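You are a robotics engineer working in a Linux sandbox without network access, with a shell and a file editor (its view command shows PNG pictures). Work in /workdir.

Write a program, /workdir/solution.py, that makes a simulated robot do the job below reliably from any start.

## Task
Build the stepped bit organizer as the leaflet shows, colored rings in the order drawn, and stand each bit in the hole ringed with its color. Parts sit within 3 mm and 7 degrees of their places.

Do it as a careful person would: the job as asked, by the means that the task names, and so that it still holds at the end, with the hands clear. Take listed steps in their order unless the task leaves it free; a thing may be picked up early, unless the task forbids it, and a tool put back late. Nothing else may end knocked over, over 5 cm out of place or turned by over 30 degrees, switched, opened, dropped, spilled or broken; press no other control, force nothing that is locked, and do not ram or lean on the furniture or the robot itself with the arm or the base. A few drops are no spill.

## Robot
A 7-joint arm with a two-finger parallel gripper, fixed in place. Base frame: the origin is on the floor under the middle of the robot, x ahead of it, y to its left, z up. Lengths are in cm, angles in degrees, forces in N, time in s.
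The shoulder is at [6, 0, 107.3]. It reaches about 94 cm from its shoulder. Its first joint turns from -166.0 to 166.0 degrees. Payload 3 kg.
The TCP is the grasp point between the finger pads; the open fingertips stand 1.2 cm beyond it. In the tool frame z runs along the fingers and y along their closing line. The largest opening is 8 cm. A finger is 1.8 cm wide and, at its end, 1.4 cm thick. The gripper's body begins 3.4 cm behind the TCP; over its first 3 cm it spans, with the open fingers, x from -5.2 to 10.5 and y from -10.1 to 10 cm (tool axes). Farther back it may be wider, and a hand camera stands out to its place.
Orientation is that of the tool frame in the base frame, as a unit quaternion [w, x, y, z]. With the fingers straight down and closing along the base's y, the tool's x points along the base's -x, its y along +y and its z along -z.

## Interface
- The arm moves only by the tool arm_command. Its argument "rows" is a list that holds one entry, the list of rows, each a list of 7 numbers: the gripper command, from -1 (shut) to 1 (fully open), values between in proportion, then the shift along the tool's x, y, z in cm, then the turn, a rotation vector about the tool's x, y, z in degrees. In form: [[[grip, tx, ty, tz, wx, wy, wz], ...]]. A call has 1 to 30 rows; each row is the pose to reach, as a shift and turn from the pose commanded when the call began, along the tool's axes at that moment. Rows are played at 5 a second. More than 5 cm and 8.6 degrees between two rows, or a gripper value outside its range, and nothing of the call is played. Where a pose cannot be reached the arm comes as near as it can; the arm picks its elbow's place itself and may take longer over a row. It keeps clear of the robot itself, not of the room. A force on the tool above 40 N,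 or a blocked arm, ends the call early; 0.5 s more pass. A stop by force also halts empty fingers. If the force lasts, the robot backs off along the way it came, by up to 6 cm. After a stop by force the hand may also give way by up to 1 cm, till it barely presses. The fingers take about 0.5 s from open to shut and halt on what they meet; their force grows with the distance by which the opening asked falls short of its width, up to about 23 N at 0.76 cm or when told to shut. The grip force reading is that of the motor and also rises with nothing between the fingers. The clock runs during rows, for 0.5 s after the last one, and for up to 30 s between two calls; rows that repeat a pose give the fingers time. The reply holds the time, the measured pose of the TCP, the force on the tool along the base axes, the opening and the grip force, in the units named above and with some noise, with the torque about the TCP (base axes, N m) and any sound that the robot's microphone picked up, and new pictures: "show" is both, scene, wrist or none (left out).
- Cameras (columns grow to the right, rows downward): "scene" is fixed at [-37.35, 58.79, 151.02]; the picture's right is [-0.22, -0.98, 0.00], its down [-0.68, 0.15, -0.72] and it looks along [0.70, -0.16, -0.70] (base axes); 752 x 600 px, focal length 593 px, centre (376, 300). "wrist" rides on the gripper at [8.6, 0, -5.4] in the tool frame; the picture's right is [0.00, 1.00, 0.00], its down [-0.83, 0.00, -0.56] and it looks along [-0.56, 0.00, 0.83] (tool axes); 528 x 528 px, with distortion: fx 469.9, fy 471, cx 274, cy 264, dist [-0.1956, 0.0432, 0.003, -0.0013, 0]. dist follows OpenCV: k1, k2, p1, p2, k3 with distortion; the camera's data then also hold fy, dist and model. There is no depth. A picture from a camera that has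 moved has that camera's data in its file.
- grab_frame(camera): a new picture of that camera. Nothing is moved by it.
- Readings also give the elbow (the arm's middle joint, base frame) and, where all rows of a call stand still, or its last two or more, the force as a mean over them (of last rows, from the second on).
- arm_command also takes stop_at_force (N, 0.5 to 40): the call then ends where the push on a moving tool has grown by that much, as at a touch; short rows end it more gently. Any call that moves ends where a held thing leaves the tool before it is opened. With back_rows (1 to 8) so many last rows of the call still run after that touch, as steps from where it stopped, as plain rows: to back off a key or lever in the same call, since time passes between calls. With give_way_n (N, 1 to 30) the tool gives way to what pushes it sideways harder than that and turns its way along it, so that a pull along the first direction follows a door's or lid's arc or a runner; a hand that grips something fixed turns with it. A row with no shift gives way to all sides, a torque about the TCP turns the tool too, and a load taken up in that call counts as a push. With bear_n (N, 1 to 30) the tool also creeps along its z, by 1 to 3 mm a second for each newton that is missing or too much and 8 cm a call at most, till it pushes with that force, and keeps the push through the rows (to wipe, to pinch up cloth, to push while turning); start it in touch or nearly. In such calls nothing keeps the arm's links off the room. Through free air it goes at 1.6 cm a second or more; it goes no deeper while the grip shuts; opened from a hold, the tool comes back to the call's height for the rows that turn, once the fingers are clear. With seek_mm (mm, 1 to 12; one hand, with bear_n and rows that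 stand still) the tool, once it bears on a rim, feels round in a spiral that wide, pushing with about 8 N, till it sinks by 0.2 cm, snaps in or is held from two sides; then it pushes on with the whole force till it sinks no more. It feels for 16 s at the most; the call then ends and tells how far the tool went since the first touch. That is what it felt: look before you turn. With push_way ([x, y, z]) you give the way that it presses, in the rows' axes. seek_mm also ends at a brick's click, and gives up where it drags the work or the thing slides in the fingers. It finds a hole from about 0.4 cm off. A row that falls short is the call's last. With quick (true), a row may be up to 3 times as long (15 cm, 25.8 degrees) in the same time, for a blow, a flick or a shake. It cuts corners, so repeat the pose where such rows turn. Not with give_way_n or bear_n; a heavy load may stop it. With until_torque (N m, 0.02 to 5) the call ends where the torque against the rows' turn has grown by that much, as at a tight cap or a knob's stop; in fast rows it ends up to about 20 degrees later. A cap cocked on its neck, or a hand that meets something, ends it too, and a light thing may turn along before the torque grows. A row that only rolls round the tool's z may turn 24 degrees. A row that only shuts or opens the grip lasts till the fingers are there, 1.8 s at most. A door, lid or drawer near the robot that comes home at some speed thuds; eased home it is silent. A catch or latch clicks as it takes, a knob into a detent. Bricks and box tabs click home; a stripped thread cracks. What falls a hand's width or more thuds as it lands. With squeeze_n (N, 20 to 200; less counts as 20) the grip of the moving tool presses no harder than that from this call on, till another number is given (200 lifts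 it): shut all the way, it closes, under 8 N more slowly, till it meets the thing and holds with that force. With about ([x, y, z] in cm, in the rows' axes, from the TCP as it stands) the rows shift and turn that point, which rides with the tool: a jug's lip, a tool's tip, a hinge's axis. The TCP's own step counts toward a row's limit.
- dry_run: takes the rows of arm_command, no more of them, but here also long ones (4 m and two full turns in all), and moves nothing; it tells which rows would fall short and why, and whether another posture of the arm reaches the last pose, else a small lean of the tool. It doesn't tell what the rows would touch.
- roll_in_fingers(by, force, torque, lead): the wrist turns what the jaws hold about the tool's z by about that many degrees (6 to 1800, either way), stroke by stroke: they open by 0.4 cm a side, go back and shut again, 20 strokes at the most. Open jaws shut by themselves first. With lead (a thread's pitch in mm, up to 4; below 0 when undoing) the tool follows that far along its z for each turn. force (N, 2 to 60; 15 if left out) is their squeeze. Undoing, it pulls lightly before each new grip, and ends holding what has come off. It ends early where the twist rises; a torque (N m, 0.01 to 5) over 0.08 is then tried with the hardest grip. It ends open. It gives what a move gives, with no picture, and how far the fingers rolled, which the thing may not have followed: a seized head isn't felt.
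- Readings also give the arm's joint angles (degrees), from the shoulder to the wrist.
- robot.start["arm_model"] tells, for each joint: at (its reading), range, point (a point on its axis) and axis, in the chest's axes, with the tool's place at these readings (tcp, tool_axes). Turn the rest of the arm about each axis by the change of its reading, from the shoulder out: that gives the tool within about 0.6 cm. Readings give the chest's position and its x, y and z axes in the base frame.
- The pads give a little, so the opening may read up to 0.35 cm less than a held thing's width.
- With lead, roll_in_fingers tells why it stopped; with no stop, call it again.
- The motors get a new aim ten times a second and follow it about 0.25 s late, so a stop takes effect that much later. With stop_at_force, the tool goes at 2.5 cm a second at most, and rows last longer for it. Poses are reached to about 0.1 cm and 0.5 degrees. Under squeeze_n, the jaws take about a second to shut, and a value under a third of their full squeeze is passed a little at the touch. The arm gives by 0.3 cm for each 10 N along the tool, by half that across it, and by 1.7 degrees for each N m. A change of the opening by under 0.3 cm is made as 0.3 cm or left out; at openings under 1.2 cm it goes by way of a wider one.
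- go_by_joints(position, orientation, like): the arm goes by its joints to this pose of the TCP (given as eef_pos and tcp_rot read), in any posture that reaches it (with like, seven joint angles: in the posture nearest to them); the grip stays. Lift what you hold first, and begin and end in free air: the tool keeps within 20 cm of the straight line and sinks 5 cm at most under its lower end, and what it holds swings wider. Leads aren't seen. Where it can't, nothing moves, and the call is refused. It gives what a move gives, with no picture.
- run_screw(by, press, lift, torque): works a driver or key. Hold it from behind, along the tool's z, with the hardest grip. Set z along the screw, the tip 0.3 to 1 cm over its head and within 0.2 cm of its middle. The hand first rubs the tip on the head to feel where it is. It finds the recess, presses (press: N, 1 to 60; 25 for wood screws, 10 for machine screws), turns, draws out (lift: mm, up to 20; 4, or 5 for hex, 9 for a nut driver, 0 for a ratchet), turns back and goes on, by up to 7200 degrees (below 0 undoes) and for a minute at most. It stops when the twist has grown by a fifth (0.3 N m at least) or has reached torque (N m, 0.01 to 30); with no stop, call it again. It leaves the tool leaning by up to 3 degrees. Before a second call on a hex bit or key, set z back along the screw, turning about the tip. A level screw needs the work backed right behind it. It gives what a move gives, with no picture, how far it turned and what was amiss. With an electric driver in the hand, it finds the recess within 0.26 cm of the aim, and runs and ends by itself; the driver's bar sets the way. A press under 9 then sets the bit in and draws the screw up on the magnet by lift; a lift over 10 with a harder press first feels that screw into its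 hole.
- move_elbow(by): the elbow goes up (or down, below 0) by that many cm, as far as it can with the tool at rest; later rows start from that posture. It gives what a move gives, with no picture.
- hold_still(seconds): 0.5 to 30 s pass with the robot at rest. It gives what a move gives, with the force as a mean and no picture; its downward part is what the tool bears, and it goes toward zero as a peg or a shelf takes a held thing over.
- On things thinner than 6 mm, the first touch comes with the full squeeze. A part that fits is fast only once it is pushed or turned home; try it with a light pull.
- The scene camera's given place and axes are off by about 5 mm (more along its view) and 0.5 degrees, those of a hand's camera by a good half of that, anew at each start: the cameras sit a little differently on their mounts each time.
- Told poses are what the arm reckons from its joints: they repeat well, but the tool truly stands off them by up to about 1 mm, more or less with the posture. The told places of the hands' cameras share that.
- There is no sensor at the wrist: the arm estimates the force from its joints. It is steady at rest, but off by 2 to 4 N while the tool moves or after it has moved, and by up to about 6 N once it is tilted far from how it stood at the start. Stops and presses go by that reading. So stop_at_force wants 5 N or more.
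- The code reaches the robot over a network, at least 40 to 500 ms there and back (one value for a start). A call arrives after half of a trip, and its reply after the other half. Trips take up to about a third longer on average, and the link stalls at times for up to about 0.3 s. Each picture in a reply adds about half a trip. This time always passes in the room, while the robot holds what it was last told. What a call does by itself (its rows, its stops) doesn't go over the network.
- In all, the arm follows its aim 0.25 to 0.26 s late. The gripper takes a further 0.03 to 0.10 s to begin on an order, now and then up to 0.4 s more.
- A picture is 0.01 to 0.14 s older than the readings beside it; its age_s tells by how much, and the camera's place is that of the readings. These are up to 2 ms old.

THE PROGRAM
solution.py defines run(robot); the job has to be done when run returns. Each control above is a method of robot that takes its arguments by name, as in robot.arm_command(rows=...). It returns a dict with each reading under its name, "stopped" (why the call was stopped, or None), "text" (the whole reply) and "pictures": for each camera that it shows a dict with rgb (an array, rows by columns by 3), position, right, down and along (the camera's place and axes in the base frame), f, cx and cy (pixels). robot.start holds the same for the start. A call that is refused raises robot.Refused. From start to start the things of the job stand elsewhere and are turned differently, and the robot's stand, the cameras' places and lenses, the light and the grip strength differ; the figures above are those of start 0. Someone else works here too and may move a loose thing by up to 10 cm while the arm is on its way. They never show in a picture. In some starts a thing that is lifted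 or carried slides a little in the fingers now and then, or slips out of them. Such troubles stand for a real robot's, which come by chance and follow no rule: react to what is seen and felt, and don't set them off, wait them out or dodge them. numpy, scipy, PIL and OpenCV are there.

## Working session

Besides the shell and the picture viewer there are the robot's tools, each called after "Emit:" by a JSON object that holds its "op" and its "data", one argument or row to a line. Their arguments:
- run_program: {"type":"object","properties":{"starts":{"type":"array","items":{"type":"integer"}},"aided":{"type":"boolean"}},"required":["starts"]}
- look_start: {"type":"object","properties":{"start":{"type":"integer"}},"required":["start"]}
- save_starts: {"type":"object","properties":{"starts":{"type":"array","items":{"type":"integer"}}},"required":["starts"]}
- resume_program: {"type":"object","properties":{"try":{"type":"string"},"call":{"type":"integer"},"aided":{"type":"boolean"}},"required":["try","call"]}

Start 0 reads:
time_s: 0.0
eef_pos: [48.58, 4.27, 99.57]
tcp_rot: [0.0, 0.0, 1.0, 0.0]
ft_force: [0.0, 0.0, 0.0]
wrist_torque: [0.0, 0.0, 0.0]
finger_gap: 8.0
finger_force: 0.1
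joint angles: [4.6, -14.6, 1.1, 146.8, 0.4, 47.8, 5.4]
elbow: [6.0, 0.2, 139.98]
chest position: [-0.01, 0.0, 107.32]
chest axes: [[1.0, 0.0, 0.0], [0.0, 1.0, 0.0], [0.0, 0.0, 1.0]]
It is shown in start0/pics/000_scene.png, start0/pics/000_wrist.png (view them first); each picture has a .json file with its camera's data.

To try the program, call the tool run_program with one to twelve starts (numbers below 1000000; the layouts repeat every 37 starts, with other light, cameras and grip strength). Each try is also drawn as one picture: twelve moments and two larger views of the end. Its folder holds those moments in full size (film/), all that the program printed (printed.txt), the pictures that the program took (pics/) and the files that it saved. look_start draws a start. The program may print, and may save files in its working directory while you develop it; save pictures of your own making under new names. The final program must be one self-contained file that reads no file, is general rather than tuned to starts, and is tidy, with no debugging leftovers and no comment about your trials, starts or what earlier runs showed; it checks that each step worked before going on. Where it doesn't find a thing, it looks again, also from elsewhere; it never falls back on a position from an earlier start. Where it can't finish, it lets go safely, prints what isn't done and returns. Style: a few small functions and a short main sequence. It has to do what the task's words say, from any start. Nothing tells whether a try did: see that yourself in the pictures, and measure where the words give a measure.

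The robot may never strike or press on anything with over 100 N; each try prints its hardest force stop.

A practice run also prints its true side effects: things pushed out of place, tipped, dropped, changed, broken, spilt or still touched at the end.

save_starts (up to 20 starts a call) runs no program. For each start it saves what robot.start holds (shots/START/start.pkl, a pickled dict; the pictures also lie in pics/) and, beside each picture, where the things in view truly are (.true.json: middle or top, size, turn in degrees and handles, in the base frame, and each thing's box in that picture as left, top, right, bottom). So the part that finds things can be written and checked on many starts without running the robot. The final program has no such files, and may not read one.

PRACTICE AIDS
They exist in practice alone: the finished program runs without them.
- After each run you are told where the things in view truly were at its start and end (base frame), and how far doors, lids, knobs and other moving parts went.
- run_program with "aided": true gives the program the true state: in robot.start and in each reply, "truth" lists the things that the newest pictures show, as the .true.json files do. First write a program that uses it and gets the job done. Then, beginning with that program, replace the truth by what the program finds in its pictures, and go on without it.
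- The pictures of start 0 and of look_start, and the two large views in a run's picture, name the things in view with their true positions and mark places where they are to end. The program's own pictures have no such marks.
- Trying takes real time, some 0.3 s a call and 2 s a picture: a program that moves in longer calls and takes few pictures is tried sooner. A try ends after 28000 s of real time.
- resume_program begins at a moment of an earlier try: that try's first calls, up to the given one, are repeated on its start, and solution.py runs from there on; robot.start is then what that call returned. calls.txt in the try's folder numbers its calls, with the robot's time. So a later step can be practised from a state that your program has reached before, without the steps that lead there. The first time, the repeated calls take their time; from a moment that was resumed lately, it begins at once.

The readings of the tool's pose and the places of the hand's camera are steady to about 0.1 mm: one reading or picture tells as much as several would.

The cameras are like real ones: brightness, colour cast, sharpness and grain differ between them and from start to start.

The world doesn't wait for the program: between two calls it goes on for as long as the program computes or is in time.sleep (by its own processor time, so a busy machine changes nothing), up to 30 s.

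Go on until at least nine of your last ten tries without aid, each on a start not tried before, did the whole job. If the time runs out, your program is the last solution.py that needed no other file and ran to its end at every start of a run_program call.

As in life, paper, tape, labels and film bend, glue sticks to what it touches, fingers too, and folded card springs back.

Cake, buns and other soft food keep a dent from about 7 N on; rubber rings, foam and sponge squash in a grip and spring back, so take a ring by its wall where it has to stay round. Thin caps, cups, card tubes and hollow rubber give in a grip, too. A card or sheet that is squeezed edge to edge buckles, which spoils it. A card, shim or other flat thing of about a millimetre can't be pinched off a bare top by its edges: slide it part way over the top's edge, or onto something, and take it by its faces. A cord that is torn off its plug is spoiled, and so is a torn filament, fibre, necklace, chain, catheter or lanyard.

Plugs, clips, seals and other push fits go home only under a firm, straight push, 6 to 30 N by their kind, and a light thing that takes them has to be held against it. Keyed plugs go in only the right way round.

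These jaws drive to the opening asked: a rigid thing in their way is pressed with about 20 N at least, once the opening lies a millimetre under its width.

```bash
cd /workdir; ls -laR . | head -50; cat start0/pics/*.json; nproc; free -g; python3 -V
```

```text
.:
total 16
drwxr-xr-x  4 agent agent 4096 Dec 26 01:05 .
drwxr-xr-x 22 root  root  4096 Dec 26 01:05 ..
drwxr-xr-x  2 agent agent 4096 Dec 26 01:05 pics
drwxr-xr-x  3 agent agent 4096 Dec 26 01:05 start0

./pics:
total 8
drwxr-xr-x 2 agent agent 4096 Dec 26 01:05 .
drwxr-xr-x 4 agent agent 4096 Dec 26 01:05 ..

./start0:
total 12
drwxr-xr-x 3 agent agent 4096 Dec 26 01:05 .
drwxr-xr-x 4 agent agent 4096 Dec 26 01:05 ..
drwxr-xr-x 2 agent agent 4096 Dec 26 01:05 pics

./start0/pics:
total 964
drwxr-xr-x 2 agent agent   4096 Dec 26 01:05 .
drwxr-xr-x 3 agent agent   4096 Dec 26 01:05 ..
-rw-r--r-- 1 agent agent    197 Jan  1  1970 000_scene.json
-rw-r--r-- 1 agent agent 574280 Jan  1  1970 000_scene.png
-rw-r--r-- 1 agent agent    270 Jan  1  1970 000_wrist.json
-rw-r--r-- 1 agent agent 390383 Jan  1  1970 000_wrist.png
{"position": [-37.35, 58.79, 151.02], "right": [-0.2176, -0.976, 0.0], "down": [-0.6785, 0.1513, -0.7189], "along": [0.7017, -0.1565, -0.6951], "f": 592.6, "cx": 376.0, "cy": 300.0, "age_s": 0.049}{"position": [39.88, 4.31, 105.01], "right": [0.0012, 1.0, -0.0012], "down": [0.8271, -0.0003, 0.562], "along": [0.562, -0.0017, -0.8271], "f": 469.9, "cx": 274.0, "cy": 264.0, "fy": 471.0, "dist": [-0.1956, 0.0432, 0.003, -0.0013, 0], "model": "radial", "age_s": 0.032}2
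               total        used        free      shared  buff/cache   available
Mem:               3           0           3           0           0           3
Swap:              0           0           0
Python 3.13.15
```

View /workdir/start0/pics/000_scene.png

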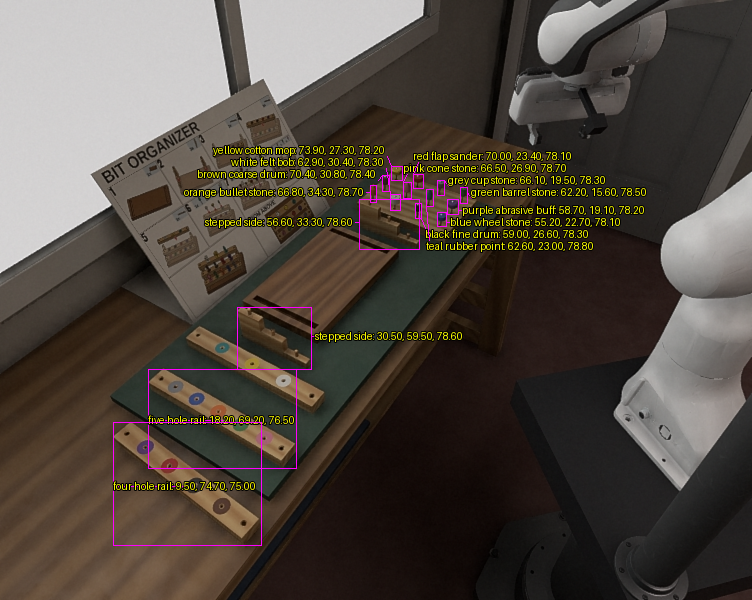

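View /workdir/start0/pics/000_wrist.png

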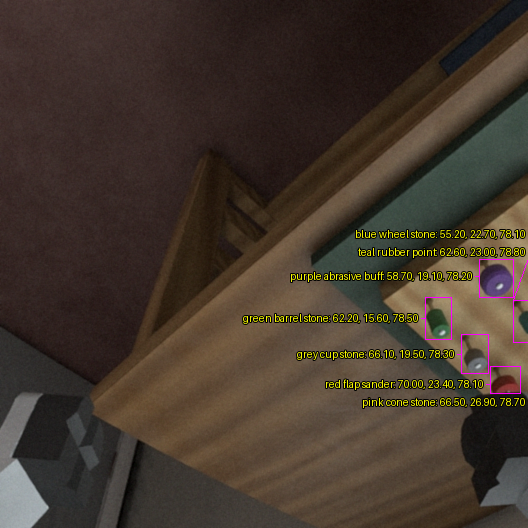

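Emit:
{"op": "save_starts", "data": {
  "starts": [0,1,2,3,4,5,6,7,8,9,10,11]
}}

```text
shots/0: start.pkl, pics/000_scene.true.json, pics/000_wrist.true.json
shots/1: start.pkl, pics/000_scene.true.json, pics/000_wrist.true.json
shots/2: start.pkl, pics/000_scene.true.json, pics/000_wrist.true.json
shots/3: start.pkl, pics/000_scene.true.json, pics/000_wrist.true.json
shots/4: start.pkl, pics/000_scene.true.json, pics/000_wrist.true.json
shots/5: start.pkl, pics/000_scene.true.json, pics/000_wrist.true.json
shots/6: start.pkl, pics/000_scene.true.json, pics/000_wrist.true.json
shots/7: start.pkl, pics/000_scene.true.json, pics/000_wrist.true.json
shots/8: start.pkl, pics/000_scene.true.json, pics/000_wrist.true.json
shots/9: start.pkl, pics/000_scene.true.json, pics/000_wrist.true.json
shots/10: start.pkl, pics/000_scene.true.json, pics/000_wrist.true.json
shots/11: start.pkl, pics/000_scene.true.json, pics/000_wrist.true.json
```

Emit:
{"op": "look_start", "data": {
  "start": 1
}}

```text
time_s: 0.0
eef_pos: [43.97, 20.49, 105.68]
tcp_rot: [0.0, 0.0, 1.0, 0.0]
ft_force: [0.0, 0.0, 0.0]
wrist_torque: [0.0, 0.0, 0.0]
finger_gap: 7.99
finger_force: 0.1
joint angles: [26.7, -19.1, 1.6, 141.3, 0.6, 57.8, 27.9]
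elbow: [3.63, -0.89, 139.91]
chest position: [0.0, 0.0, 107.31]
chest axes: [[1.0, 0.0, 0.0], [0.0, 1.0, 0.0], [0.0, 0.0, 1.0]]
pictures: runs/002_start1/pics/000_scene.png, runs/002_start1/pics/000_wrist.png
```

```bash
cd /workdir; cat shots/0/pics/000_scene.true.json; echo; cat shots/0/pics/000_wrist.true.json; echo; python3 -c "
import pickle
d=pickle.load(open('shots/0/start.pkl','rb'))
for k,v in d.items():
    if k=='pictures':
        for c,p in v.items(): print(c,{a:(b if a!='rgb' else b.shape) for a,b in p.items()})
    else: print(k,':',v)
"; pip list 2>/dev/null
```

```text
{"time_s": 0.0, "things": [{"name": "stepped side", "centre": [30.5, 59.5, 78.6], "size": [1.2, 13.8, 8.4], "yaw": -45.0, "tilt": 0, "foot_top_z": [74.4, 82.8], "box": [237, 307, 311, 369]}, {"name": "stepped side", "centre": [56.6, 33.3, 78.6], "size": [1.2, 13.8, 8.4], "yaw": -45.0, "tilt": 0, "foot_top_z": [74.4, 82.8], "box": [359, 199, 419, 249]}, {"name": "pink cone stone", "centre": [66.5, 26.9, 78.7], "size": [1.6, 1.6, 5.6], "yaw": -45.0, "tilt": 2, "foot_top_z": [75.9, 81.5], "box": [403, 182, 411, 198]}, {"name": "green barrel stone", "centre": [62.2, 15.6, 78.5], "size": [1.3, 1.3, 5.2], "yaw": -45.0, "tilt": 2, "foot_top_z": [75.9, 81.1], "box": [460, 187, 467, 203]}, {"name": "orange bullet stone", "centre": [66.8, 34.3, 78.7], "size": [1.4, 1.4, 5.6], "yaw": -45.0, "tilt": 2, "foot_top_z": [75.9, 81.5], "box": [370, 185, 376, 202]}, {"name": "blue wheel stone", "centre": [55.2, 22.7, 78.1], "size": [1.9, 1.9, 4.3], "yaw": -45.0, "tilt": 2, "foot_top_z": [75.9, 80.2], "box": [437, 212, 446, 226]}, {"name": "grey cup stone", "centre": [66.1, 19.5, 78.3], "size": [1.6, 1.6, 4.8], "yaw": -45.0, "tilt": 2, "foot_top_z": [75.9, 80.7], "box": [437, 180, 444, 195]}, {"name": "five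 hole rail", "centre": [18.2, 69.2, 76.5], "size": [26.2, 3.2, 2.0], "yaw": 45.0, "tilt": 0, "foot_top_z": [75.5, 77.5], "box": [148, 369, 296, 468]}, {"name": "brown coarse drum", "centre": [70.4, 30.8, 78.4], "size": [1.5, 1.5, 5.0], "yaw": -45.0, "tilt": 2, "foot_top_z": [75.9, 80.9], "box": [382, 175, 389, 191]}, {"name": "black fine drum", "centre": [59.0, 26.6, 78.3], "size": [1.3, 1.3, 4.8], "yaw": -45.0, "tilt": 2, "foot_top_z": [75.9, 80.7], "box": [415, 203, 421, 218]}, {"name": "red flap sander", "centre": [70.0, 23.4, 78.1], "size": [2.2, 2.2, 4.4], "yaw": -45.0, "tilt": 2, "foot_top_z": [75.9, 80.3], "box": [413, 174, 423, 188]}, {"name": "purple abrasive buff", "centre": [58.7, 19.1, 78.2], "size": [2.2, 2.2, 4.6], "yaw": -45.0, "tilt": 2, "foot_top_z": [75.9, 80.5], "box": [447, 199, 458, 214]}, {"name": "four hole rail", "centre": [9.5, 74.7, 75.0], "size": [26.2, 3.2, 2.0], "yaw": 42.0, "tilt": 0, "foot_top_z": [74.0, 76.0], "box": [113, 422, 261, 545]}, {"name": "white felt bob", "centre": [62.9, 30.4, 78.3], "size": [2.0, 2.0, 4.7], "yaw": -45.0, "tilt": 2, "foot_top_z": [75.9, 80.6], "box": [390, 194, 400, 210]}, {"name": "yellow cotton mop", "centre": [73.9, 27.3, 78.2], "size": [2.4, 2.4, 4.5], "yaw": -45.0, "tilt": 2, "foot_top_z": [75.8, 80.5], "box": [391, 166, 402, 180]}, {"name": "teal rubber point", "centre": [62.6, 23.0, 78.8], "size": [1.3, 1.3, 5.8], "yaw": -45.0, "tilt": 2, "foot_top_z": [75.9, 81.7], "box": [426, 189, 433, 206]}]}
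{"time_s": 0.0, "things": [{"name": "stepped side", "centre": [30.5, 59.5, 78.6], "size": [1.2, 13.8, 8.4], "yaw": -45.0, "tilt": 0, "foot_top_z": [74.4, 82.8]}, {"name": "stepped side", "centre": [56.6, 33.3, 78.6], "size": [1.2, 13.8, 8.4], "yaw": -45.0, "tilt": 0, "foot_top_z": [74.4, 82.8]}, {"name": "pink cone stone", "centre": [66.5, 26.9, 78.7], "size": [1.6, 1.6, 5.6], "yaw": -45.0, "tilt": 2, "foot_top_z": [75.9, 81.5], "box": [540, 334, 566, 374]}, {"name": "green barrel stone", "centre": [62.2, 15.6, 78.5], "size": [1.3, 1.3, 5.2], "yaw": -45.0, "tilt": 2, "foot_top_z": [75.9, 81.1], "box": [425, 297, 451, 339]}, {"name": "orange bullet stone", "centre": [66.8, 34.3, 78.7], "size": [1.4, 1.4, 5.6], "yaw": -45.0, "tilt": 2, "foot_top_z": [75.9, 81.5]}, {"name": "blue wheel stone", "centre": [55.2, 22.7, 78.1], "size": [1.9, 1.9, 4.3], "yaw": -45.0, "tilt": 2, "foot_top_z": [75.9, 80.2], "box": [537, 216, 567, 251]}, {"name": "grey cup stone", "centre": [66.1, 19.5, 78.3], "size": [1.6, 1.6, 4.8], "yaw": -45.0, "tilt": 2, "foot_top_z": [75.9, 80.7], "box": [461, 334, 488, 373]}, {"name": "five hole rail", "centre": [18.2, 69.2, 76.5], "size": [26.2, 3.2, 2.0], "yaw": 45.0, "tilt": 0, "foot_top_z": [75.5, 77.5]}, {"name": "brown coarse drum", "centre": [70.4, 30.8, 78.4], "size": [1.5, 1.5, 5.0], "yaw": -45.0, "tilt": 2, "foot_top_z": [75.9, 80.9]}, {"name": "black fine drum", "centre": [59.0, 26.6, 78.3], "size": [1.3, 1.3, 4.8], "yaw": -45.0, "tilt": 2, "foot_top_z": [75.9, 80.7]}, {"name": "red flap sander", "centre": [70.0, 23.4, 78.1], "size": [2.2, 2.2, 4.4], "yaw": -45.0, "tilt": 2, "foot_top_z": [75.9, 80.3], "box": [490, 366, 520, 393]}, {"name": "purple abrasive buff", "centre": [58.7, 19.1, 78.2], "size": [2.2, 2.2, 4.6], "yaw": -45.0, "tilt": 2, "foot_top_z":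 [75.9, 80.5], "box": [479, 259, 513, 297]}, {"name": "four hole rail", "centre": [9.5, 74.7, 75.0], "size": [26.2, 3.2, 2.0], "yaw": 42.0, "tilt": 0, "foot_top_z": [74.0, 76.0]}, {"name": "white felt bob", "centre": [62.9, 30.4, 78.3], "size": [2.0, 2.0, 4.7], "yaw": -45.0, "tilt": 2, "foot_top_z": [75.9, 80.6]}, {"name": "yellow cotton mop", "centre": [73.9, 27.3, 78.2], "size": [2.4, 2.4, 4.5], "yaw": -45.0, "tilt": 2, "foot_top_z": [75.8, 80.5]}, {"name": "teal rubber point", "centre": [62.6, 23.0, 78.8], "size": [1.3, 1.3, 5.8], "yaw": -45.0, "tilt": 2, "foot_top_z": [75.9, 81.7], "box": [513, 300, 543, 342]}]}
stopped : None
text : time_s: 0.0
eef_pos: [48.58, 4.27, 99.57]
tcp_rot: [0.0, 0.0, 1.0, 0.0]
ft_force: [0.0, 0.0, 0.0]
wrist_torque: [0.0, 0.0, 0.0]
finger_gap: 8.0
finger_force: 0.1
joint angles: [4.6, -14.6, 1.1, 146.8, 0.4, 47.8, 5.4]
elbow: [6.0, 0.2, 139.98]
chest position: [-0.01, 0.0, 107.32]
chest axes: [[1.0, 0.0, 0.0], [0.0, 1.0, 0.0], [0.0, 0.0, 1.0]]
time_s : 0.0
eef_pos : [48.58, 4.27, 99.57]
tcp_rot : [0.0, 0.0, 1.0, 0.0]
ft_force : [0.0, 0.0, 0.0]
wrist_torque : [0.0, 0.0, 0.0]
finger_gap : 8.0
finger_force : 0.1
joint angles : [4.6, -14.6, 1.1, 146.8, 0.4, 47.8, 5.4]
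elbow : [6.0, 0.2, 139.98]
chest position : [-0.01, 0.0, 107.32]
chest axes : [[1.0, 0.0, 0.0], [0.0, 1.0, 0.0], [0.0, 0.0, 1.0]]
scene {'position': array([-37.35,  58.79, 151.02]), 'right': array([-0.2176, -0.976 ,  0.    ]), 'down': array([-0.6785,  0.1513, -0.7189]), 'along': array([ 0.7017, -0.1565, -0.6951]), 'f': 592.6, 'cx': 376.0, 'cy': 300.0, 'age_s': 0.049, 'rgb': (600, 752, 3)}
wrist {'position': array([ 39.88,   4.31, 105.01]), 'right': array([ 0.0012,  1.    , -0.0012]), 'down': array([ 8.271e-01, -3.000e-04,  5.620e-01]), 'along': array([ 0.562 , -0.0017, -0.8271]), 'f': 469.9, 'cx': 274.0, 'cy': 264.0, 'fy': 471.0, 'dist': array([-0.1956,  0.0432,  0.003 , -0.0013,  0.    ]), 'model': 'radial', 'age_s': 0.032, 'rgb': (528, 528, 3)}
arm_model : {'at': [4.65, -14.58, 1.08, 146.8, 0.39, 47.8, 5.4], 'range': [[-164.0, 164.0], [-99.0, 99.0], [-164.0, 164.0], [6.0, 174.0], [-164.0, 164.0], [-33.0, 179.0], [-209.0, 119.0]], 'point': [[6.0, 0.0, 0.0], [6.0, 0.0, 0.0], [-1.93, -0.64, 30.58], [6.02, 0.16, 32.66], [39.84, 3.43, 12.96], [39.84, 3.43, 12.96], [48.59, 4.27, 2.26]], 'axis': [[0.0, 0.0, 1.0], [-0.081, 0.9967, 0.0], [-0.2509, -0.0204, 0.9678], [-0.0991, 0.9951, -0.0047], [0.7372, 0.0702, -0.672], [-0.0946, 0.9955, 0.0003], [-0.0004, 0.0003, -1.0]], 'slides': [False, False, False, False, False, False, False], 'tcp': [48.59, 4.27, -7.74], 'tool_axes': [[-1.0, -0.0004, 0.0004], [-0.0004, 1.0, 0.0003], [-0.0004, 0.0003, -1.0]]}
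```

View /workdir/runs/002_start1/pics/000_scene.png

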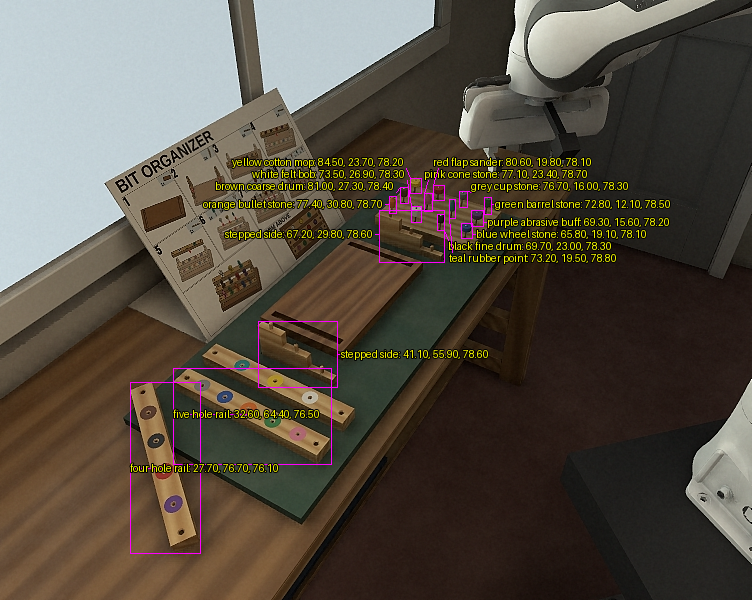

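```bash
cd /workdir; mkdir -p tmp; cat > tools_montage.py <<'E'
import sys,cv2,numpy as np
def montage(files,out,cols=3,scale=1.0,labels=None):
    ims=[cv2.imread(f) if isinstance(f,str) else f for f in files]
    ims=[cv2.resize(i,None,fx=scale,fy=scale,interpolation=cv2.INTER_AREA if scale<1 else cv2.INTER_CUBIC) for i in ims]
    h=max(i.shape[0] for i in ims);w=max(i.shape[1] for i in ims)
    rows=(len(ims)+cols-1)//cols
    M=np.zeros((rows*h,cols*w,3),np.uint8)
    for k,i in enumerate(ims):
        M[k//cols*h:k//cols*h+i.shape[0],k%cols*w:k%cols*w+i.shape[1]]=i
        if labels: cv2.putText(M,str(labels[k]),(k%cols*w+5,k//cols*h+20),0,0.6,(0,255,255),2)
    cv2.imwrite(out,M)
if __name__=='__main__':
    montage(sys.argv[4:],sys.argv[1],int(sys.argv[2]),float(sys.argv[3]),labels=list(range(len(sys.argv[4:]))))
E
python3 tools_montage.py tmp/m.png 3 0.8 $(for i in 0 1 2 3 4 5 6 7 8 9 10 11; do echo shots/$i/pics/000_scene.png; done); ls shots/0/pics
python3 - <<'E'
import json
for i in range(12):
    t=json.load(open(f'/workdir/shots/{i}/pics/000_scene.true.json'))['things']
    print(i,[(x['name'][:9],x['centre'],x['yaw'],x['tilt']) for x in t if 'side' in x['name'] or 'rail' in x['name'] or 'pink' in x['name']or 'base' in x['name']], len(t))
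E
```

```text
000_scene.json
000_scene.png
000_scene.true.json
000_wrist.json
000_wrist.png
000_wrist.true.json
0 [('stepped s', [30.5, 59.5, 78.6], -45.0, 0), ('stepped s', [56.6, 33.3, 78.6], -45.0, 0), ('pink cone', [66.5, 26.9, 78.7], -45.0, 2), ('five hole', [18.2, 69.2, 76.5], 45.0, 0), ('four hole', [9.5, 74.7, 75.0], 42.0, 0)] 16
1 [('stepped s', [41.1, 55.9, 78.6], -45.0, 0), ('stepped s', [67.2, 29.8, 78.6], -45.0, 0), ('pink cone', [77.1, 23.4, 78.7], -45.0, 2), ('five hole', [32.6, 64.4, 76.5], 45.0, 0), ('four hole', [27.7, 76.7, 76.1], -169.0, 8)] 16
2 [('stepped s', [37.5, 52.4, 78.6], -45.0, 0), ('stepped s', [63.7, 26.2, 78.6], -45.0, 0), ('pink cone', [73.5, 19.8, 78.7], -45.0, 2), ('five hole', [29.1, 60.9, 76.5], 45.0, 0), ('four hole', [20.3, 73.4, 76.0], -89.0, 5)] 16
3 [('stepped s', [44.6, 59.5, 78.6], -45.0, 0), ('stepped s', [70.8, 33.3, 78.6], -45.0, 0), ('pink cone', [80.6, 26.9, 78.7], -45.0, 2), ('five hole', [27.6, 79.6, 75.0], -149.0, 0), ('four hole', [31.7, 72.4, 76.5], 45.0, 0)] 16
4 [('stepped s', [34.0, 63.0, 78.6], -45.0, 0), ('stepped s', [60.2, 36.8, 78.6], -45.0, 0), ('pink cone', [70.0, 30.5, 78.7], -45.0, 2), ('five hole', [28.0, 73.0, 76.5], 44.0, 0), ('four hole', [27.8, 82.0, 76.5], -134.0, 0)] 16
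5 [('stepped s', [68.6, 10.5, 78.6], -90.0, 0), ('stepped s', [68.6, -26.5, 78.6], -90.0, 0), ('pink cone', [71.0, -38.0, 78.7], -90.0, 2), ('five hole', [68.6, 22.5, 76.5], 0.0, 0), ('four hole', [73.7, 33.8, 75.7], -180.0, 30)] 16
6 [('stepped s', [44.6, 45.3, 78.6], -45.0, 0), ('stepped s', [70.8, 19.2, 78.6], -45.0, 0), ('pink cone', [80.6, 12.8, 78.7], -45.0, 2), ('five hole', [36.1, 53.8, 76.5], 45.0, 0), ('four hole', [23.1, 61.9, 75.0], 42.0, 0)] 16
7 [('stepped s', [41.1, 48.9, 78.6], -45.0, 0), ('stepped s', [67.2, 22.7, 78.6], -45.0, 0), ('pink cone', [77.1, 16.3, 78.7], -45.0, 2), ('five hole', [32.6, 57.3, 76.5], 45.0, 0), ('four hole', [25.4, 69.2, 75.7], -145.0, 32)] 16
8 [('stepped s', [34.0, 55.9, 78.6], -45.0, 0), ('stepped s', [60.2, 29.8, 78.6], -45.0, 0), ('pink cone', [70.0, 23.4, 78.7], -45.0, 2), ('five hole', [28.1, 72.3, 76.5], 45.0, 0), ('four hole', [16.6, 72.6, 75.0], -134.0, 0)] 16
9 [('stepped s', [41.1, 63.0, 78.6], -45.0, 0), ('stepped s', [67.2, 36.8, 78.6], -45.0, 0), ('pink cone', [77.1, 30.5, 78.7], -45.0, 2), ('five hole', [32.6, 71.5, 76.5], 45.0, 0), ('four hole', [22.7, 84.4, 76.0], -37.0, 4)] 16
10 [('stepped s', [44.6, 59.5, 78.6], -45.0, 0), ('stepped s', [70.8, 33.3, 78.6], -45.0, 0), ('pink cone', [80.6, 26.9, 78.7], -45.0, 2), ('five hole', [36.1, 68.0, 76.5], 45.0, 0), ('four hole', [24.5, 75.2, 76.1], 86.0, 6)] 16
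11 [('stepped s', [44.6, 59.5, 78.6], -45.0, 0), ('stepped s', [70.8, 33.3, 78.6], -45.0, 0), ('pink cone', [80.6, 26.9, 78.7], -45.0, 2), ('five hole', [36.1, 68.0, 76.5], 45.0, 0), ('four hole', [27.3, 72.1, 76.5], -121.0, 0)] 16
```

View /workdir/tmp/m.png

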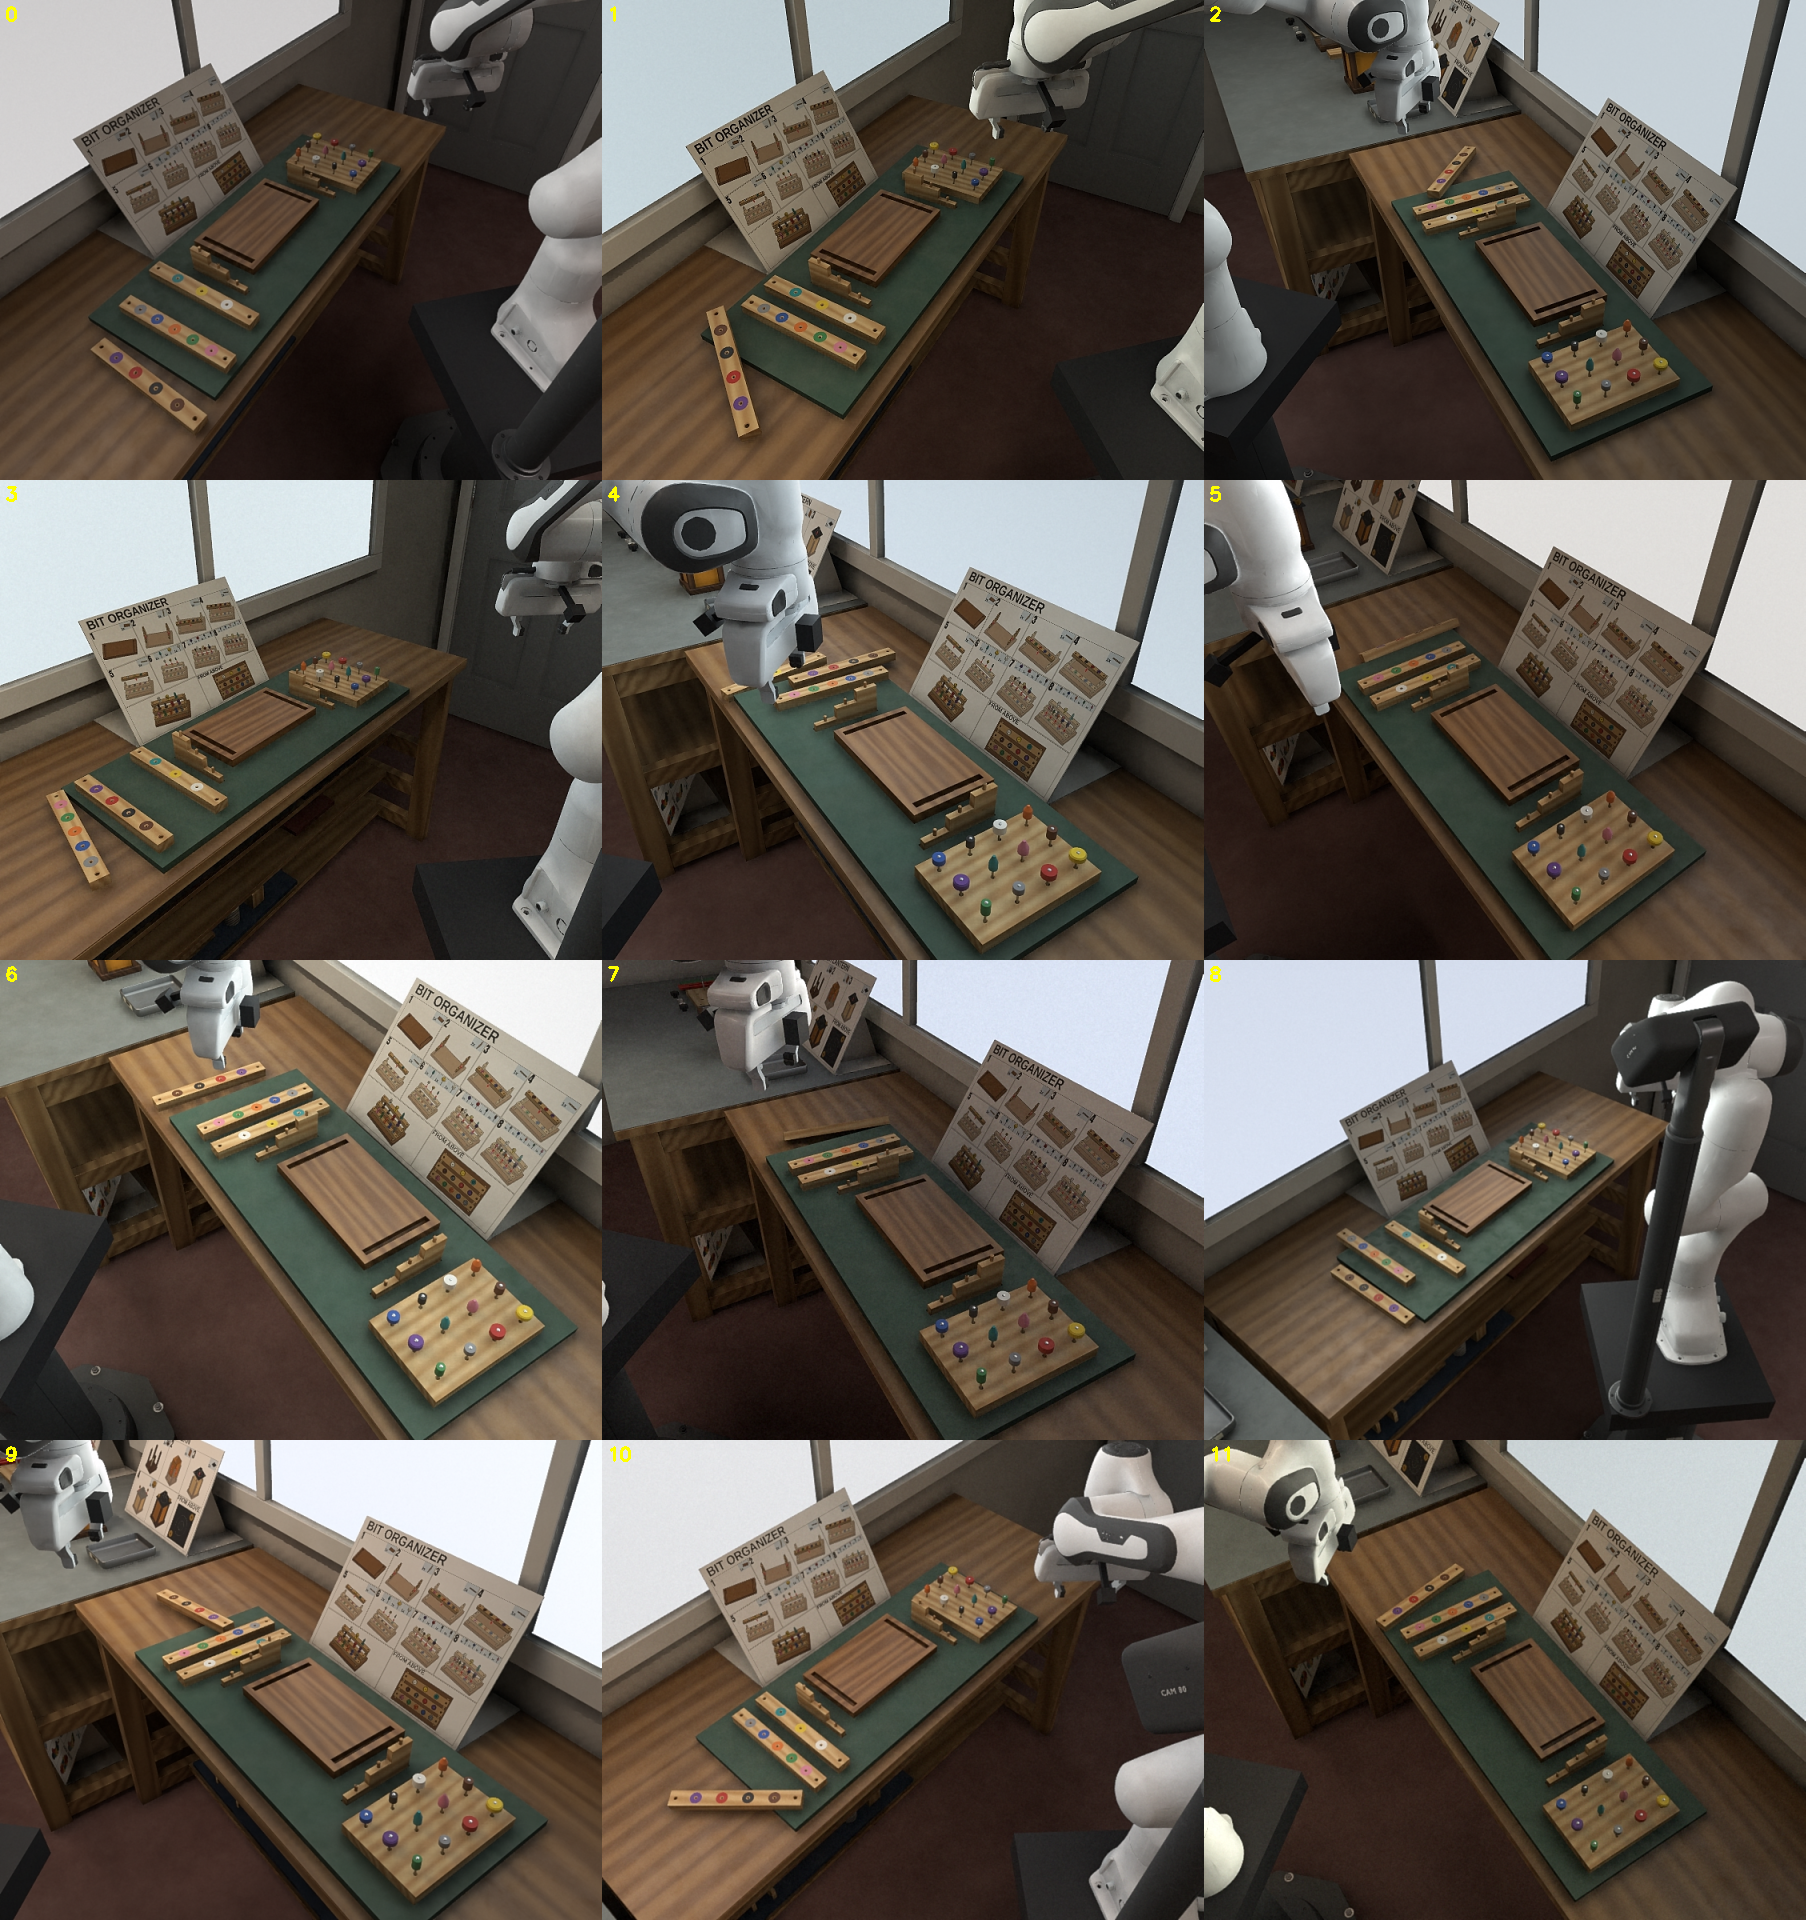

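Emit:
{"op": "save_starts", "data": {
  "starts": [12,13,14,15,16,17,18,19,20,21,22,23,24]
}}

```text
shots/12: start.pkl, pics/000_scene.true.json, pics/000_wrist.true.json
shots/13: start.pkl, pics/000_scene.true.json, pics/000_wrist.true.json
shots/14: start.pkl, pics/000_scene.true.json, pics/000_wrist.true.json
shots/15: start.pkl, pics/000_scene.true.json, pics/000_wrist.true.json
shots/16: start.pkl, pics/000_scene.true.json, pics/000_wrist.true.json
shots/17: start.pkl, pics/000_scene.true.json, pics/000_wrist.true.json
shots/18: start.pkl, pics/000_scene.true.json, pics/000_wrist.true.json
shots/19: start.pkl, pics/000_scene.true.json, pics/000_wrist.true.json
shots/20: start.pkl, pics/000_scene.true.json, pics/000_wrist.true.json
shots/21: start.pkl, pics/000_scene.true.json, pics/000_wrist.true.json
shots/22: start.pkl, pics/000_scene.true.json, pics/000_wrist.true.json
shots/23: start.pkl, pics/000_scene.true.json, pics/000_wrist.true.json
shots/24: start.pkl, pics/000_scene.true.json, pics/000_wrist.true.json
```

Emit:
{"op": "save_starts", "data": {
  "starts": [25,26,27,28,29,30,31,32,33,34,35,36,37,38]
}}

```text
shots/25: start.pkl, pics/000_scene.true.json, pics/000_wrist.true.json
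shots/26: start.pkl, pics/000_scene.true.json, pics/000_wrist.true.json
shots/27: start.pkl, pics/000_scene.true.json, pics/000_wrist.true.json
shots/28: start.pkl, pics/000_scene.true.json, pics/000_wrist.true.json
shots/29: start.pkl, pics/000_scene.true.json, pics/000_wrist.true.json
shots/30: start.pkl, pics/000_scene.true.json, pics/000_wrist.true.json
shots/31: start.pkl, pics/000_scene.true.json, pics/000_wrist.true.json
shots/32: start.pkl, pics/000_scene.true.json, pics/000_wrist.true.json
shots/33: start.pkl, pics/000_scene.true.json, pics/000_wrist.true.json
shots/34: start.pkl, pics/000_scene.true.json, pics/000_wrist.true.json
shots/35: start.pkl, pics/000_scene.true.json, pics/000_wrist.true.json
shots/36: start.pkl, pics/000_scene.true.json, pics/000_wrist.true.json
shots/37: start.pkl, pics/000_scene.true.json, pics/000_wrist.true.json
shots/38: start.pkl, pics/000_scene.true.json, pics/000_wrist.true.json
```

```bash
cd /workdir; python3 tools_montage.py tmp/m.png 3 0.8 $(for i in `seq 12 23`; do echo shots/$i/pics/000_scene.png; done); python3 tools_montage.py tmp/m2.png 3 0.8 $(for i in `seq 24 38`; do echo shots/$i/pics/000_scene.png; done)
python3 - <<'E'
import json,pickle,numpy as np
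for i in range(39):
    t=json.load(open(f'/workdir/shots/{i}/pics/000_scene.true.json'))['things']
    d=pickle.load(open(f'/workdir/shots/{i}/start.pkl','rb'))
    s=[x for x in t if 'side' in x['name']]
    c=(np.array(s[0]['centre'])+s[1]['centre'])/2
    u=np.array(s[1]['centre'])-s[0]['centre'];u/=np.linalg.norm(u); v=np.cross([0,0,1],u); yaw=np.degrees(np.arctan2(u[1],u[0]))
    out=f"{i} c={c.round(1)} yaw={yaw:.0f} tcp={d['eef_pos']} ch={d['chest position']} "
    for x in t:
        if 'rail' in x['name'] or 'pink' in x['name']:
            p=np.array(x['centre'])-c
            out+=f" | {x['name'][:4]} ({p@u:.1f},{p@v:.1f},{x['centre'][2]}) {(x['yaw']-yaw+180)%360-180:.0f} t{x['tilt']}"
    print(out,len(t))
E
```

```text
0 c=[43.6 46.4 78.6] yaw=-45 tcp=[48.58, 4.27, 99.57] ch=[-0.01, 0.0, 107.32]  | pink (30.0,2.5,78.7) 0 t2 | five (-34.0,-1.9,76.5) 90 t0 | four (-44.1,-4.2,75.0) 87 t0 16
1 c=[54.2 42.8 78.6] yaw=-45 tcp=[43.97, 20.49, 105.68] ch=[0.0, 0.0, 107.31]  | pink (30.0,2.5,78.7) 0 t2 | five (-30.5,0.0,76.5) 90 t0 | four (-42.6,5.2,76.1) -124 t8 16
2 c=[50.6 39.3 78.6] yaw=-45 tcp=[26.69, 43.05, 107.0] ch=[-0.02, -0.01, 107.29]  | pink (30.0,2.4,78.7) 0 t2 | five (-30.5,0.1,76.5) 90 t0 | four (-45.5,2.7,76.0) -44 t5 16
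3 c=[57.7 46.4 78.6] yaw=-45 tcp=[51.87, -11.41, 100.5] ch=[0.0, 0.01, 107.31]  | pink (30.0,2.4,78.7) 0 t2 | five (-44.8,2.2,75.0) -104 t0 | four (-36.8,-0.0,76.5) 90 t0 16
4 c=[47.1 49.9 78.6] yaw=-45 tcp=[36.36, 32.18, 102.96] ch=[0.0, 0.02, 107.28]  | pink (29.9,2.5,78.7) 0 t2 | five (-29.8,2.8,76.5) 89 t0 | four (-36.3,9.1,76.5) -89 t0 16
5 c=[68.6 -8.  78.6] yaw=-90 tcp=[39.51, -8.53, 106.23] ch=[-0.02, 0.01, 107.3]  | pink (30.0,2.4,78.7) 0 t2 | five (-30.5,0.0,76.5) 90 t0 | four (-41.8,5.1,75.7) -90 t30 16
6 c=[57.7 32.2 78.6] yaw=-45 tcp=[36.51, 39.95, 101.45] ch=[0.01, 0.0, 107.28]  | pink (30.0,2.4,78.7) -0 t2 | five (-30.5,0.0,76.5) 90 t0 | four (-45.4,-3.4,75.0) 87 t0 16
7 c=[54.2 35.8 78.6] yaw=-45 tcp=[35.97, 27.05, 109.85] ch=[0.01, 0.01, 107.31]  | pink (30.0,2.5,78.7) 0 t2 | five (-30.4,-0.1,76.5) 90 t0 | four (-44.0,3.2,75.7) -100 t32 16
8 c=[47.1 42.8 78.6] yaw=-45 tcp=[54.94, -2.47, 101.79] ch=[0.0, 0.01, 107.3]  | pink (30.0,2.4,78.7) -0 t2 | five (-34.2,7.5,76.5) 90 t0 | four (-42.6,-0.4,75.0) -89 t0 16
9 c=[54.2 49.9 78.6] yaw=-45 tcp=[18.81, 49.64, 108.13] ch=[0.01, 0.01, 107.31]  | pink (29.9,2.6,78.7) 0 t2 | five (-30.5,-0.0,76.5) 90 t0 | four (-46.6,2.1,76.0) 8 t4 16
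10 c=[57.7 46.4 78.6] yaw=-45 tcp=[47.04, 8.14, 108.23] ch=[-0.01, -0.0, 107.3]  | pink (30.0,2.4,78.7) 0 t2 | five (-30.5,-0.0,76.5) 90 t0 | four (-43.8,-3.1,76.1) 131 t6 16
11 c=[57.7 46.4 78.6] yaw=-45 tcp=[19.89, 48.83, 107.75] ch=[0.01, -0.01, 107.3]  | pink (30.0,2.4,78.7) 0 t2 | five (-30.5,-0.0,76.5) 90 t0 | four (-39.7,-3.3,76.5) -76 t0 16
12 c=[47.1 42.8 78.6] yaw=-45 tcp=[42.54, 33.67, 108.96] ch=[0.01, 0.0, 107.32]  | pink (30.0,2.4,78.7) -0 t2 | five (-30.5,0.0,76.5) 90 t0 | four (-43.0,0.4,75.9) 75 t11 16
13 c=[54.2 42.8 78.6] yaw=-45 tcp=[31.11, 46.58, 110.4] ch=[-0.01, -0.0, 107.31]  | pink (30.0,2.5,78.7) 0 t2 | five (-30.5,0.0,76.5) 90 t0 | four (-43.2,7.1,75.0) -85 t0 16
14 c=[50.6 53.4 78.6] yaw=-45 tcp=[47.72, 8.89, 102.24] ch=[-0.0, 0.0, 107.31]  | pink (30.0,2.4,78.7) -0 t2 | five (-30.4,0.1,76.5) 90 t0 | four (-43.2,0.8,75.0) 90 t0 16
15 c=[47.1 42.8 78.6] yaw=-45 tcp=[11.28, 46.53, 99.95] ch=[0.0, -0.02, 107.3]  | pink (30.0,2.4,78.7) -0 t2 | five (-29.5,1.4,76.5) 87 t0 | four (-42.6,6.3,76.1) 63 t9 16
16 c=[50.6 46.4 78.6] yaw=-45 tcp=[45.31, 10.69, 101.37] ch=[-0.01, 0.01, 107.29]  | pink (30.0,2.4,78.7) 0 t2 | five (-29.0,0.6,76.5) -91 t0 | four (-38.5,6.1,76.5) 74 t0 16
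17 c=[61.2 35.8 78.6] yaw=-45 tcp=[47.15, -19.09, 107.37] ch=[0.01, -0.0, 107.29]  | pink (29.9,2.4,78.7) 0 t2 | five (-31.9,9.8,76.5) -94 t0 | four (-42.7,7.4,76.0) 107 t11 16
18 c=[50.6 39.3 78.6] yaw=-45 tcp=[23.37, 37.87, 101.2] ch=[-0.02, 0.02, 107.3]  | pink (30.0,2.4,78.7) 0 t2 | five (-30.5,0.1,76.5) 90 t0 | four (-40.6,3.7,76.4) -72 t14 16
19 c=[54.2 35.8 78.6] yaw=-45 tcp=[47.56, 7.62, 102.13] ch=[-0.01, 0.0, 107.3]  | pink (30.0,2.5,78.7) 0 t2 | five (-30.4,-0.1,76.5) 90 t0 | four (-46.4,2.4,75.8) 122 t6 16
20 c=[57.7 39.3 78.6] yaw=-45 tcp=[38.32, 24.4, 110.44] ch=[0.0, -0.01, 107.3]  | pink (30.0,2.4,78.7) 0 t2 | five (-30.5,-0.0,76.5) 90 t0 | four (-43.4,5.4,76.1) -60 t8 16
21 c=[61.2 42.8 78.6] yaw=-45 tcp=[39.32, 11.96, 107.36] ch=[0.02, 0.0, 107.3]  | pink (29.9,2.4,78.7) 0 t2 | five (-30.5,6.6,76.5) -86 t0 | four (-45.3,-1.8,76.0) -129 t6 16
22 c=[57.7 32.2 78.6] yaw=-45 tcp=[49.36, -3.46, 103.51] ch=[0.0, 0.01, 107.31]  | pink (30.0,2.4,78.7) -0 t2 | five (-30.5,0.0,76.5) 90 t0 | four (-40.5,2.7,76.4) 76 t17 16
23 c=[57.7 39.3 78.6] yaw=-45 tcp=[45.77, 19.54, 109.11] ch=[-0.0, 0.0, 107.31]  | pink (30.0,2.4,78.7) 0 t2 | five (-30.5,-0.0,76.5) 90 t0 | four (-45.9,-2.1,75.9) -52 t6 16
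24 c=[61.2 35.8 78.6] yaw=-45 tcp=[55.91, 1.72, 100.27] ch=[0.02, -0.01, 107.3]  | pink (29.9,2.4,78.7) 0 t2 | five (-30.4,-0.1,76.5) 90 t0 | four (-38.2,9.7,76.5) 97 t0 16
25 c=[47.1 35.8 78.6] yaw=-45 tcp=[46.86, -15.47, 107.9] ch=[0.02, 0.0, 107.29]  | pink (30.0,2.4,78.7) 0 t2 | five (-45.8,3.1,75.0) 75 t0 | four (-36.8,0.0,76.5) 90 t0 16
26 c=[47.1 42.8 78.6] yaw=-45 tcp=[38.78, 29.16, 102.53] ch=[0.02, 0.01, 107.29]  | pink (30.0,2.4,78.7) -0 t2 | five (-30.5,0.0,76.5) 90 t0 | thre (-24.2,0.1,76.5) 90 t0 16
27 c=[54.2 35.8 78.6] yaw=-45 tcp=[42.24, -1.0, 105.11] ch=[0.01, -0.01, 107.29]  | pink (30.0,2.5,78.7) 0 t2 | five (-30.4,-0.1,76.5) 90 t0 | four (-39.2,-3.1,76.5) -73 t0 16
28 c=[43.6 39.3 78.6] yaw=-45 tcp=[35.67, 41.21, 107.22] ch=[-0.01, 0.01, 107.3]  | pink (30.0,2.5,78.7) 0 t2 | five (-30.5,-0.0,76.5) 90 t0 | four (-42.1,1.8,75.0) 92 t0 16
29 c=[54.2 28.7 78.6] yaw=-45 tcp=[41.37, 37.73, 101.22] ch=[0.0, -0.0, 107.31]  | pink (30.0,2.5,78.7) 0 t2 | five (-30.5,-0.0,76.5) 90 t0 | four (-36.8,-0.1,76.5) 90 t0 16
30 c=[54.2 42.8 78.6] yaw=-45 tcp=[50.56, 20.93, 105.29] ch=[-0.02, -0.01, 107.29]  | pink (30.0,2.5,78.7) 0 t2 | five (-30.5,0.0,76.5) 90 t0 | four (-42.1,8.3,76.0) 104 t13 16
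31 c=[50.6 46.4 78.6] yaw=-45 tcp=[47.7, -8.86, 101.61] ch=[0.0, -0.01, 107.32]  | pink (30.0,2.4,78.7) 0 t2 | five (-30.5,0.1,76.5) 90 t0 | four (-36.8,0.0,76.5) 90 t0 16
32 c=[61.2 35.8 78.6] yaw=-45 tcp=[46.46, -13.95, 99.88] ch=[0.01, 0.0, 107.3]  | pink (29.9,2.4,78.7) 0 t2 | five (-30.4,-0.1,76.5) 90 t0 | four (-42.8,6.6,75.6) -88 t90 16
33 c=[54.2 42.8 78.6] yaw=-45 tcp=[36.42, 25.68, 109.82] ch=[-0.01, 0.0, 107.3]  | pink (30.0,2.5,78.7) 0 t2 | five (-30.5,0.0,76.5) 90 t0 | four (-43.8,5.9,76.0) -63 t8 16
34 c=[54.2 35.8 78.6] yaw=-45 tcp=[43.42, 21.63, 106.38] ch=[-0.0, 0.0, 107.3]  | pink (30.0,2.5,78.7) 0 t2 | five (-30.4,-0.1,76.5) 90 t0 | four (-44.5,3.9,76.1) -42 t6 16
35 c=[57.7 46.4 78.6] yaw=-45 tcp=[35.39, 43.37, 103.79] ch=[-0.01, 0.01, 107.33]  | pink (30.0,2.4,78.7) 0 t2 | five (-30.5,-0.0,76.5) 90 t0 | four (-36.8,-0.0,76.5) 90 t0 16
36 c=[40.  42.8 78.6] yaw=-45 tcp=[48.65, 0.63, 101.59] ch=[0.0, -0.0, 107.3]  | pink (30.0,2.4,78.7) -0 t2 | five (-46.5,1.5,75.0) 98 t0 | four (-35.4,2.4,76.5) 93 t0 16
37 c=[43.6 46.4 78.6] yaw=-45 tcp=[21.53, 36.36, 107.11] ch=[-0.0, -0.01, 107.32]  | pink (30.0,2.5,78.7) 0 t2 | five (-34.0,-1.9,76.5) 90 t0 | four (-44.1,-4.2,75.0) 87 t0 16
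38 c=[54.2 42.8 78.6] yaw=-45 tcp=[48.41, -2.74, 104.76] ch=[-0.02, 0.01, 107.29]  | pink (30.0,2.5,78.7) 0 t2 | five (-30.5,0.0,76.5) 90 t0 | four (-42.6,5.2,76.1) -124 t8 16
```

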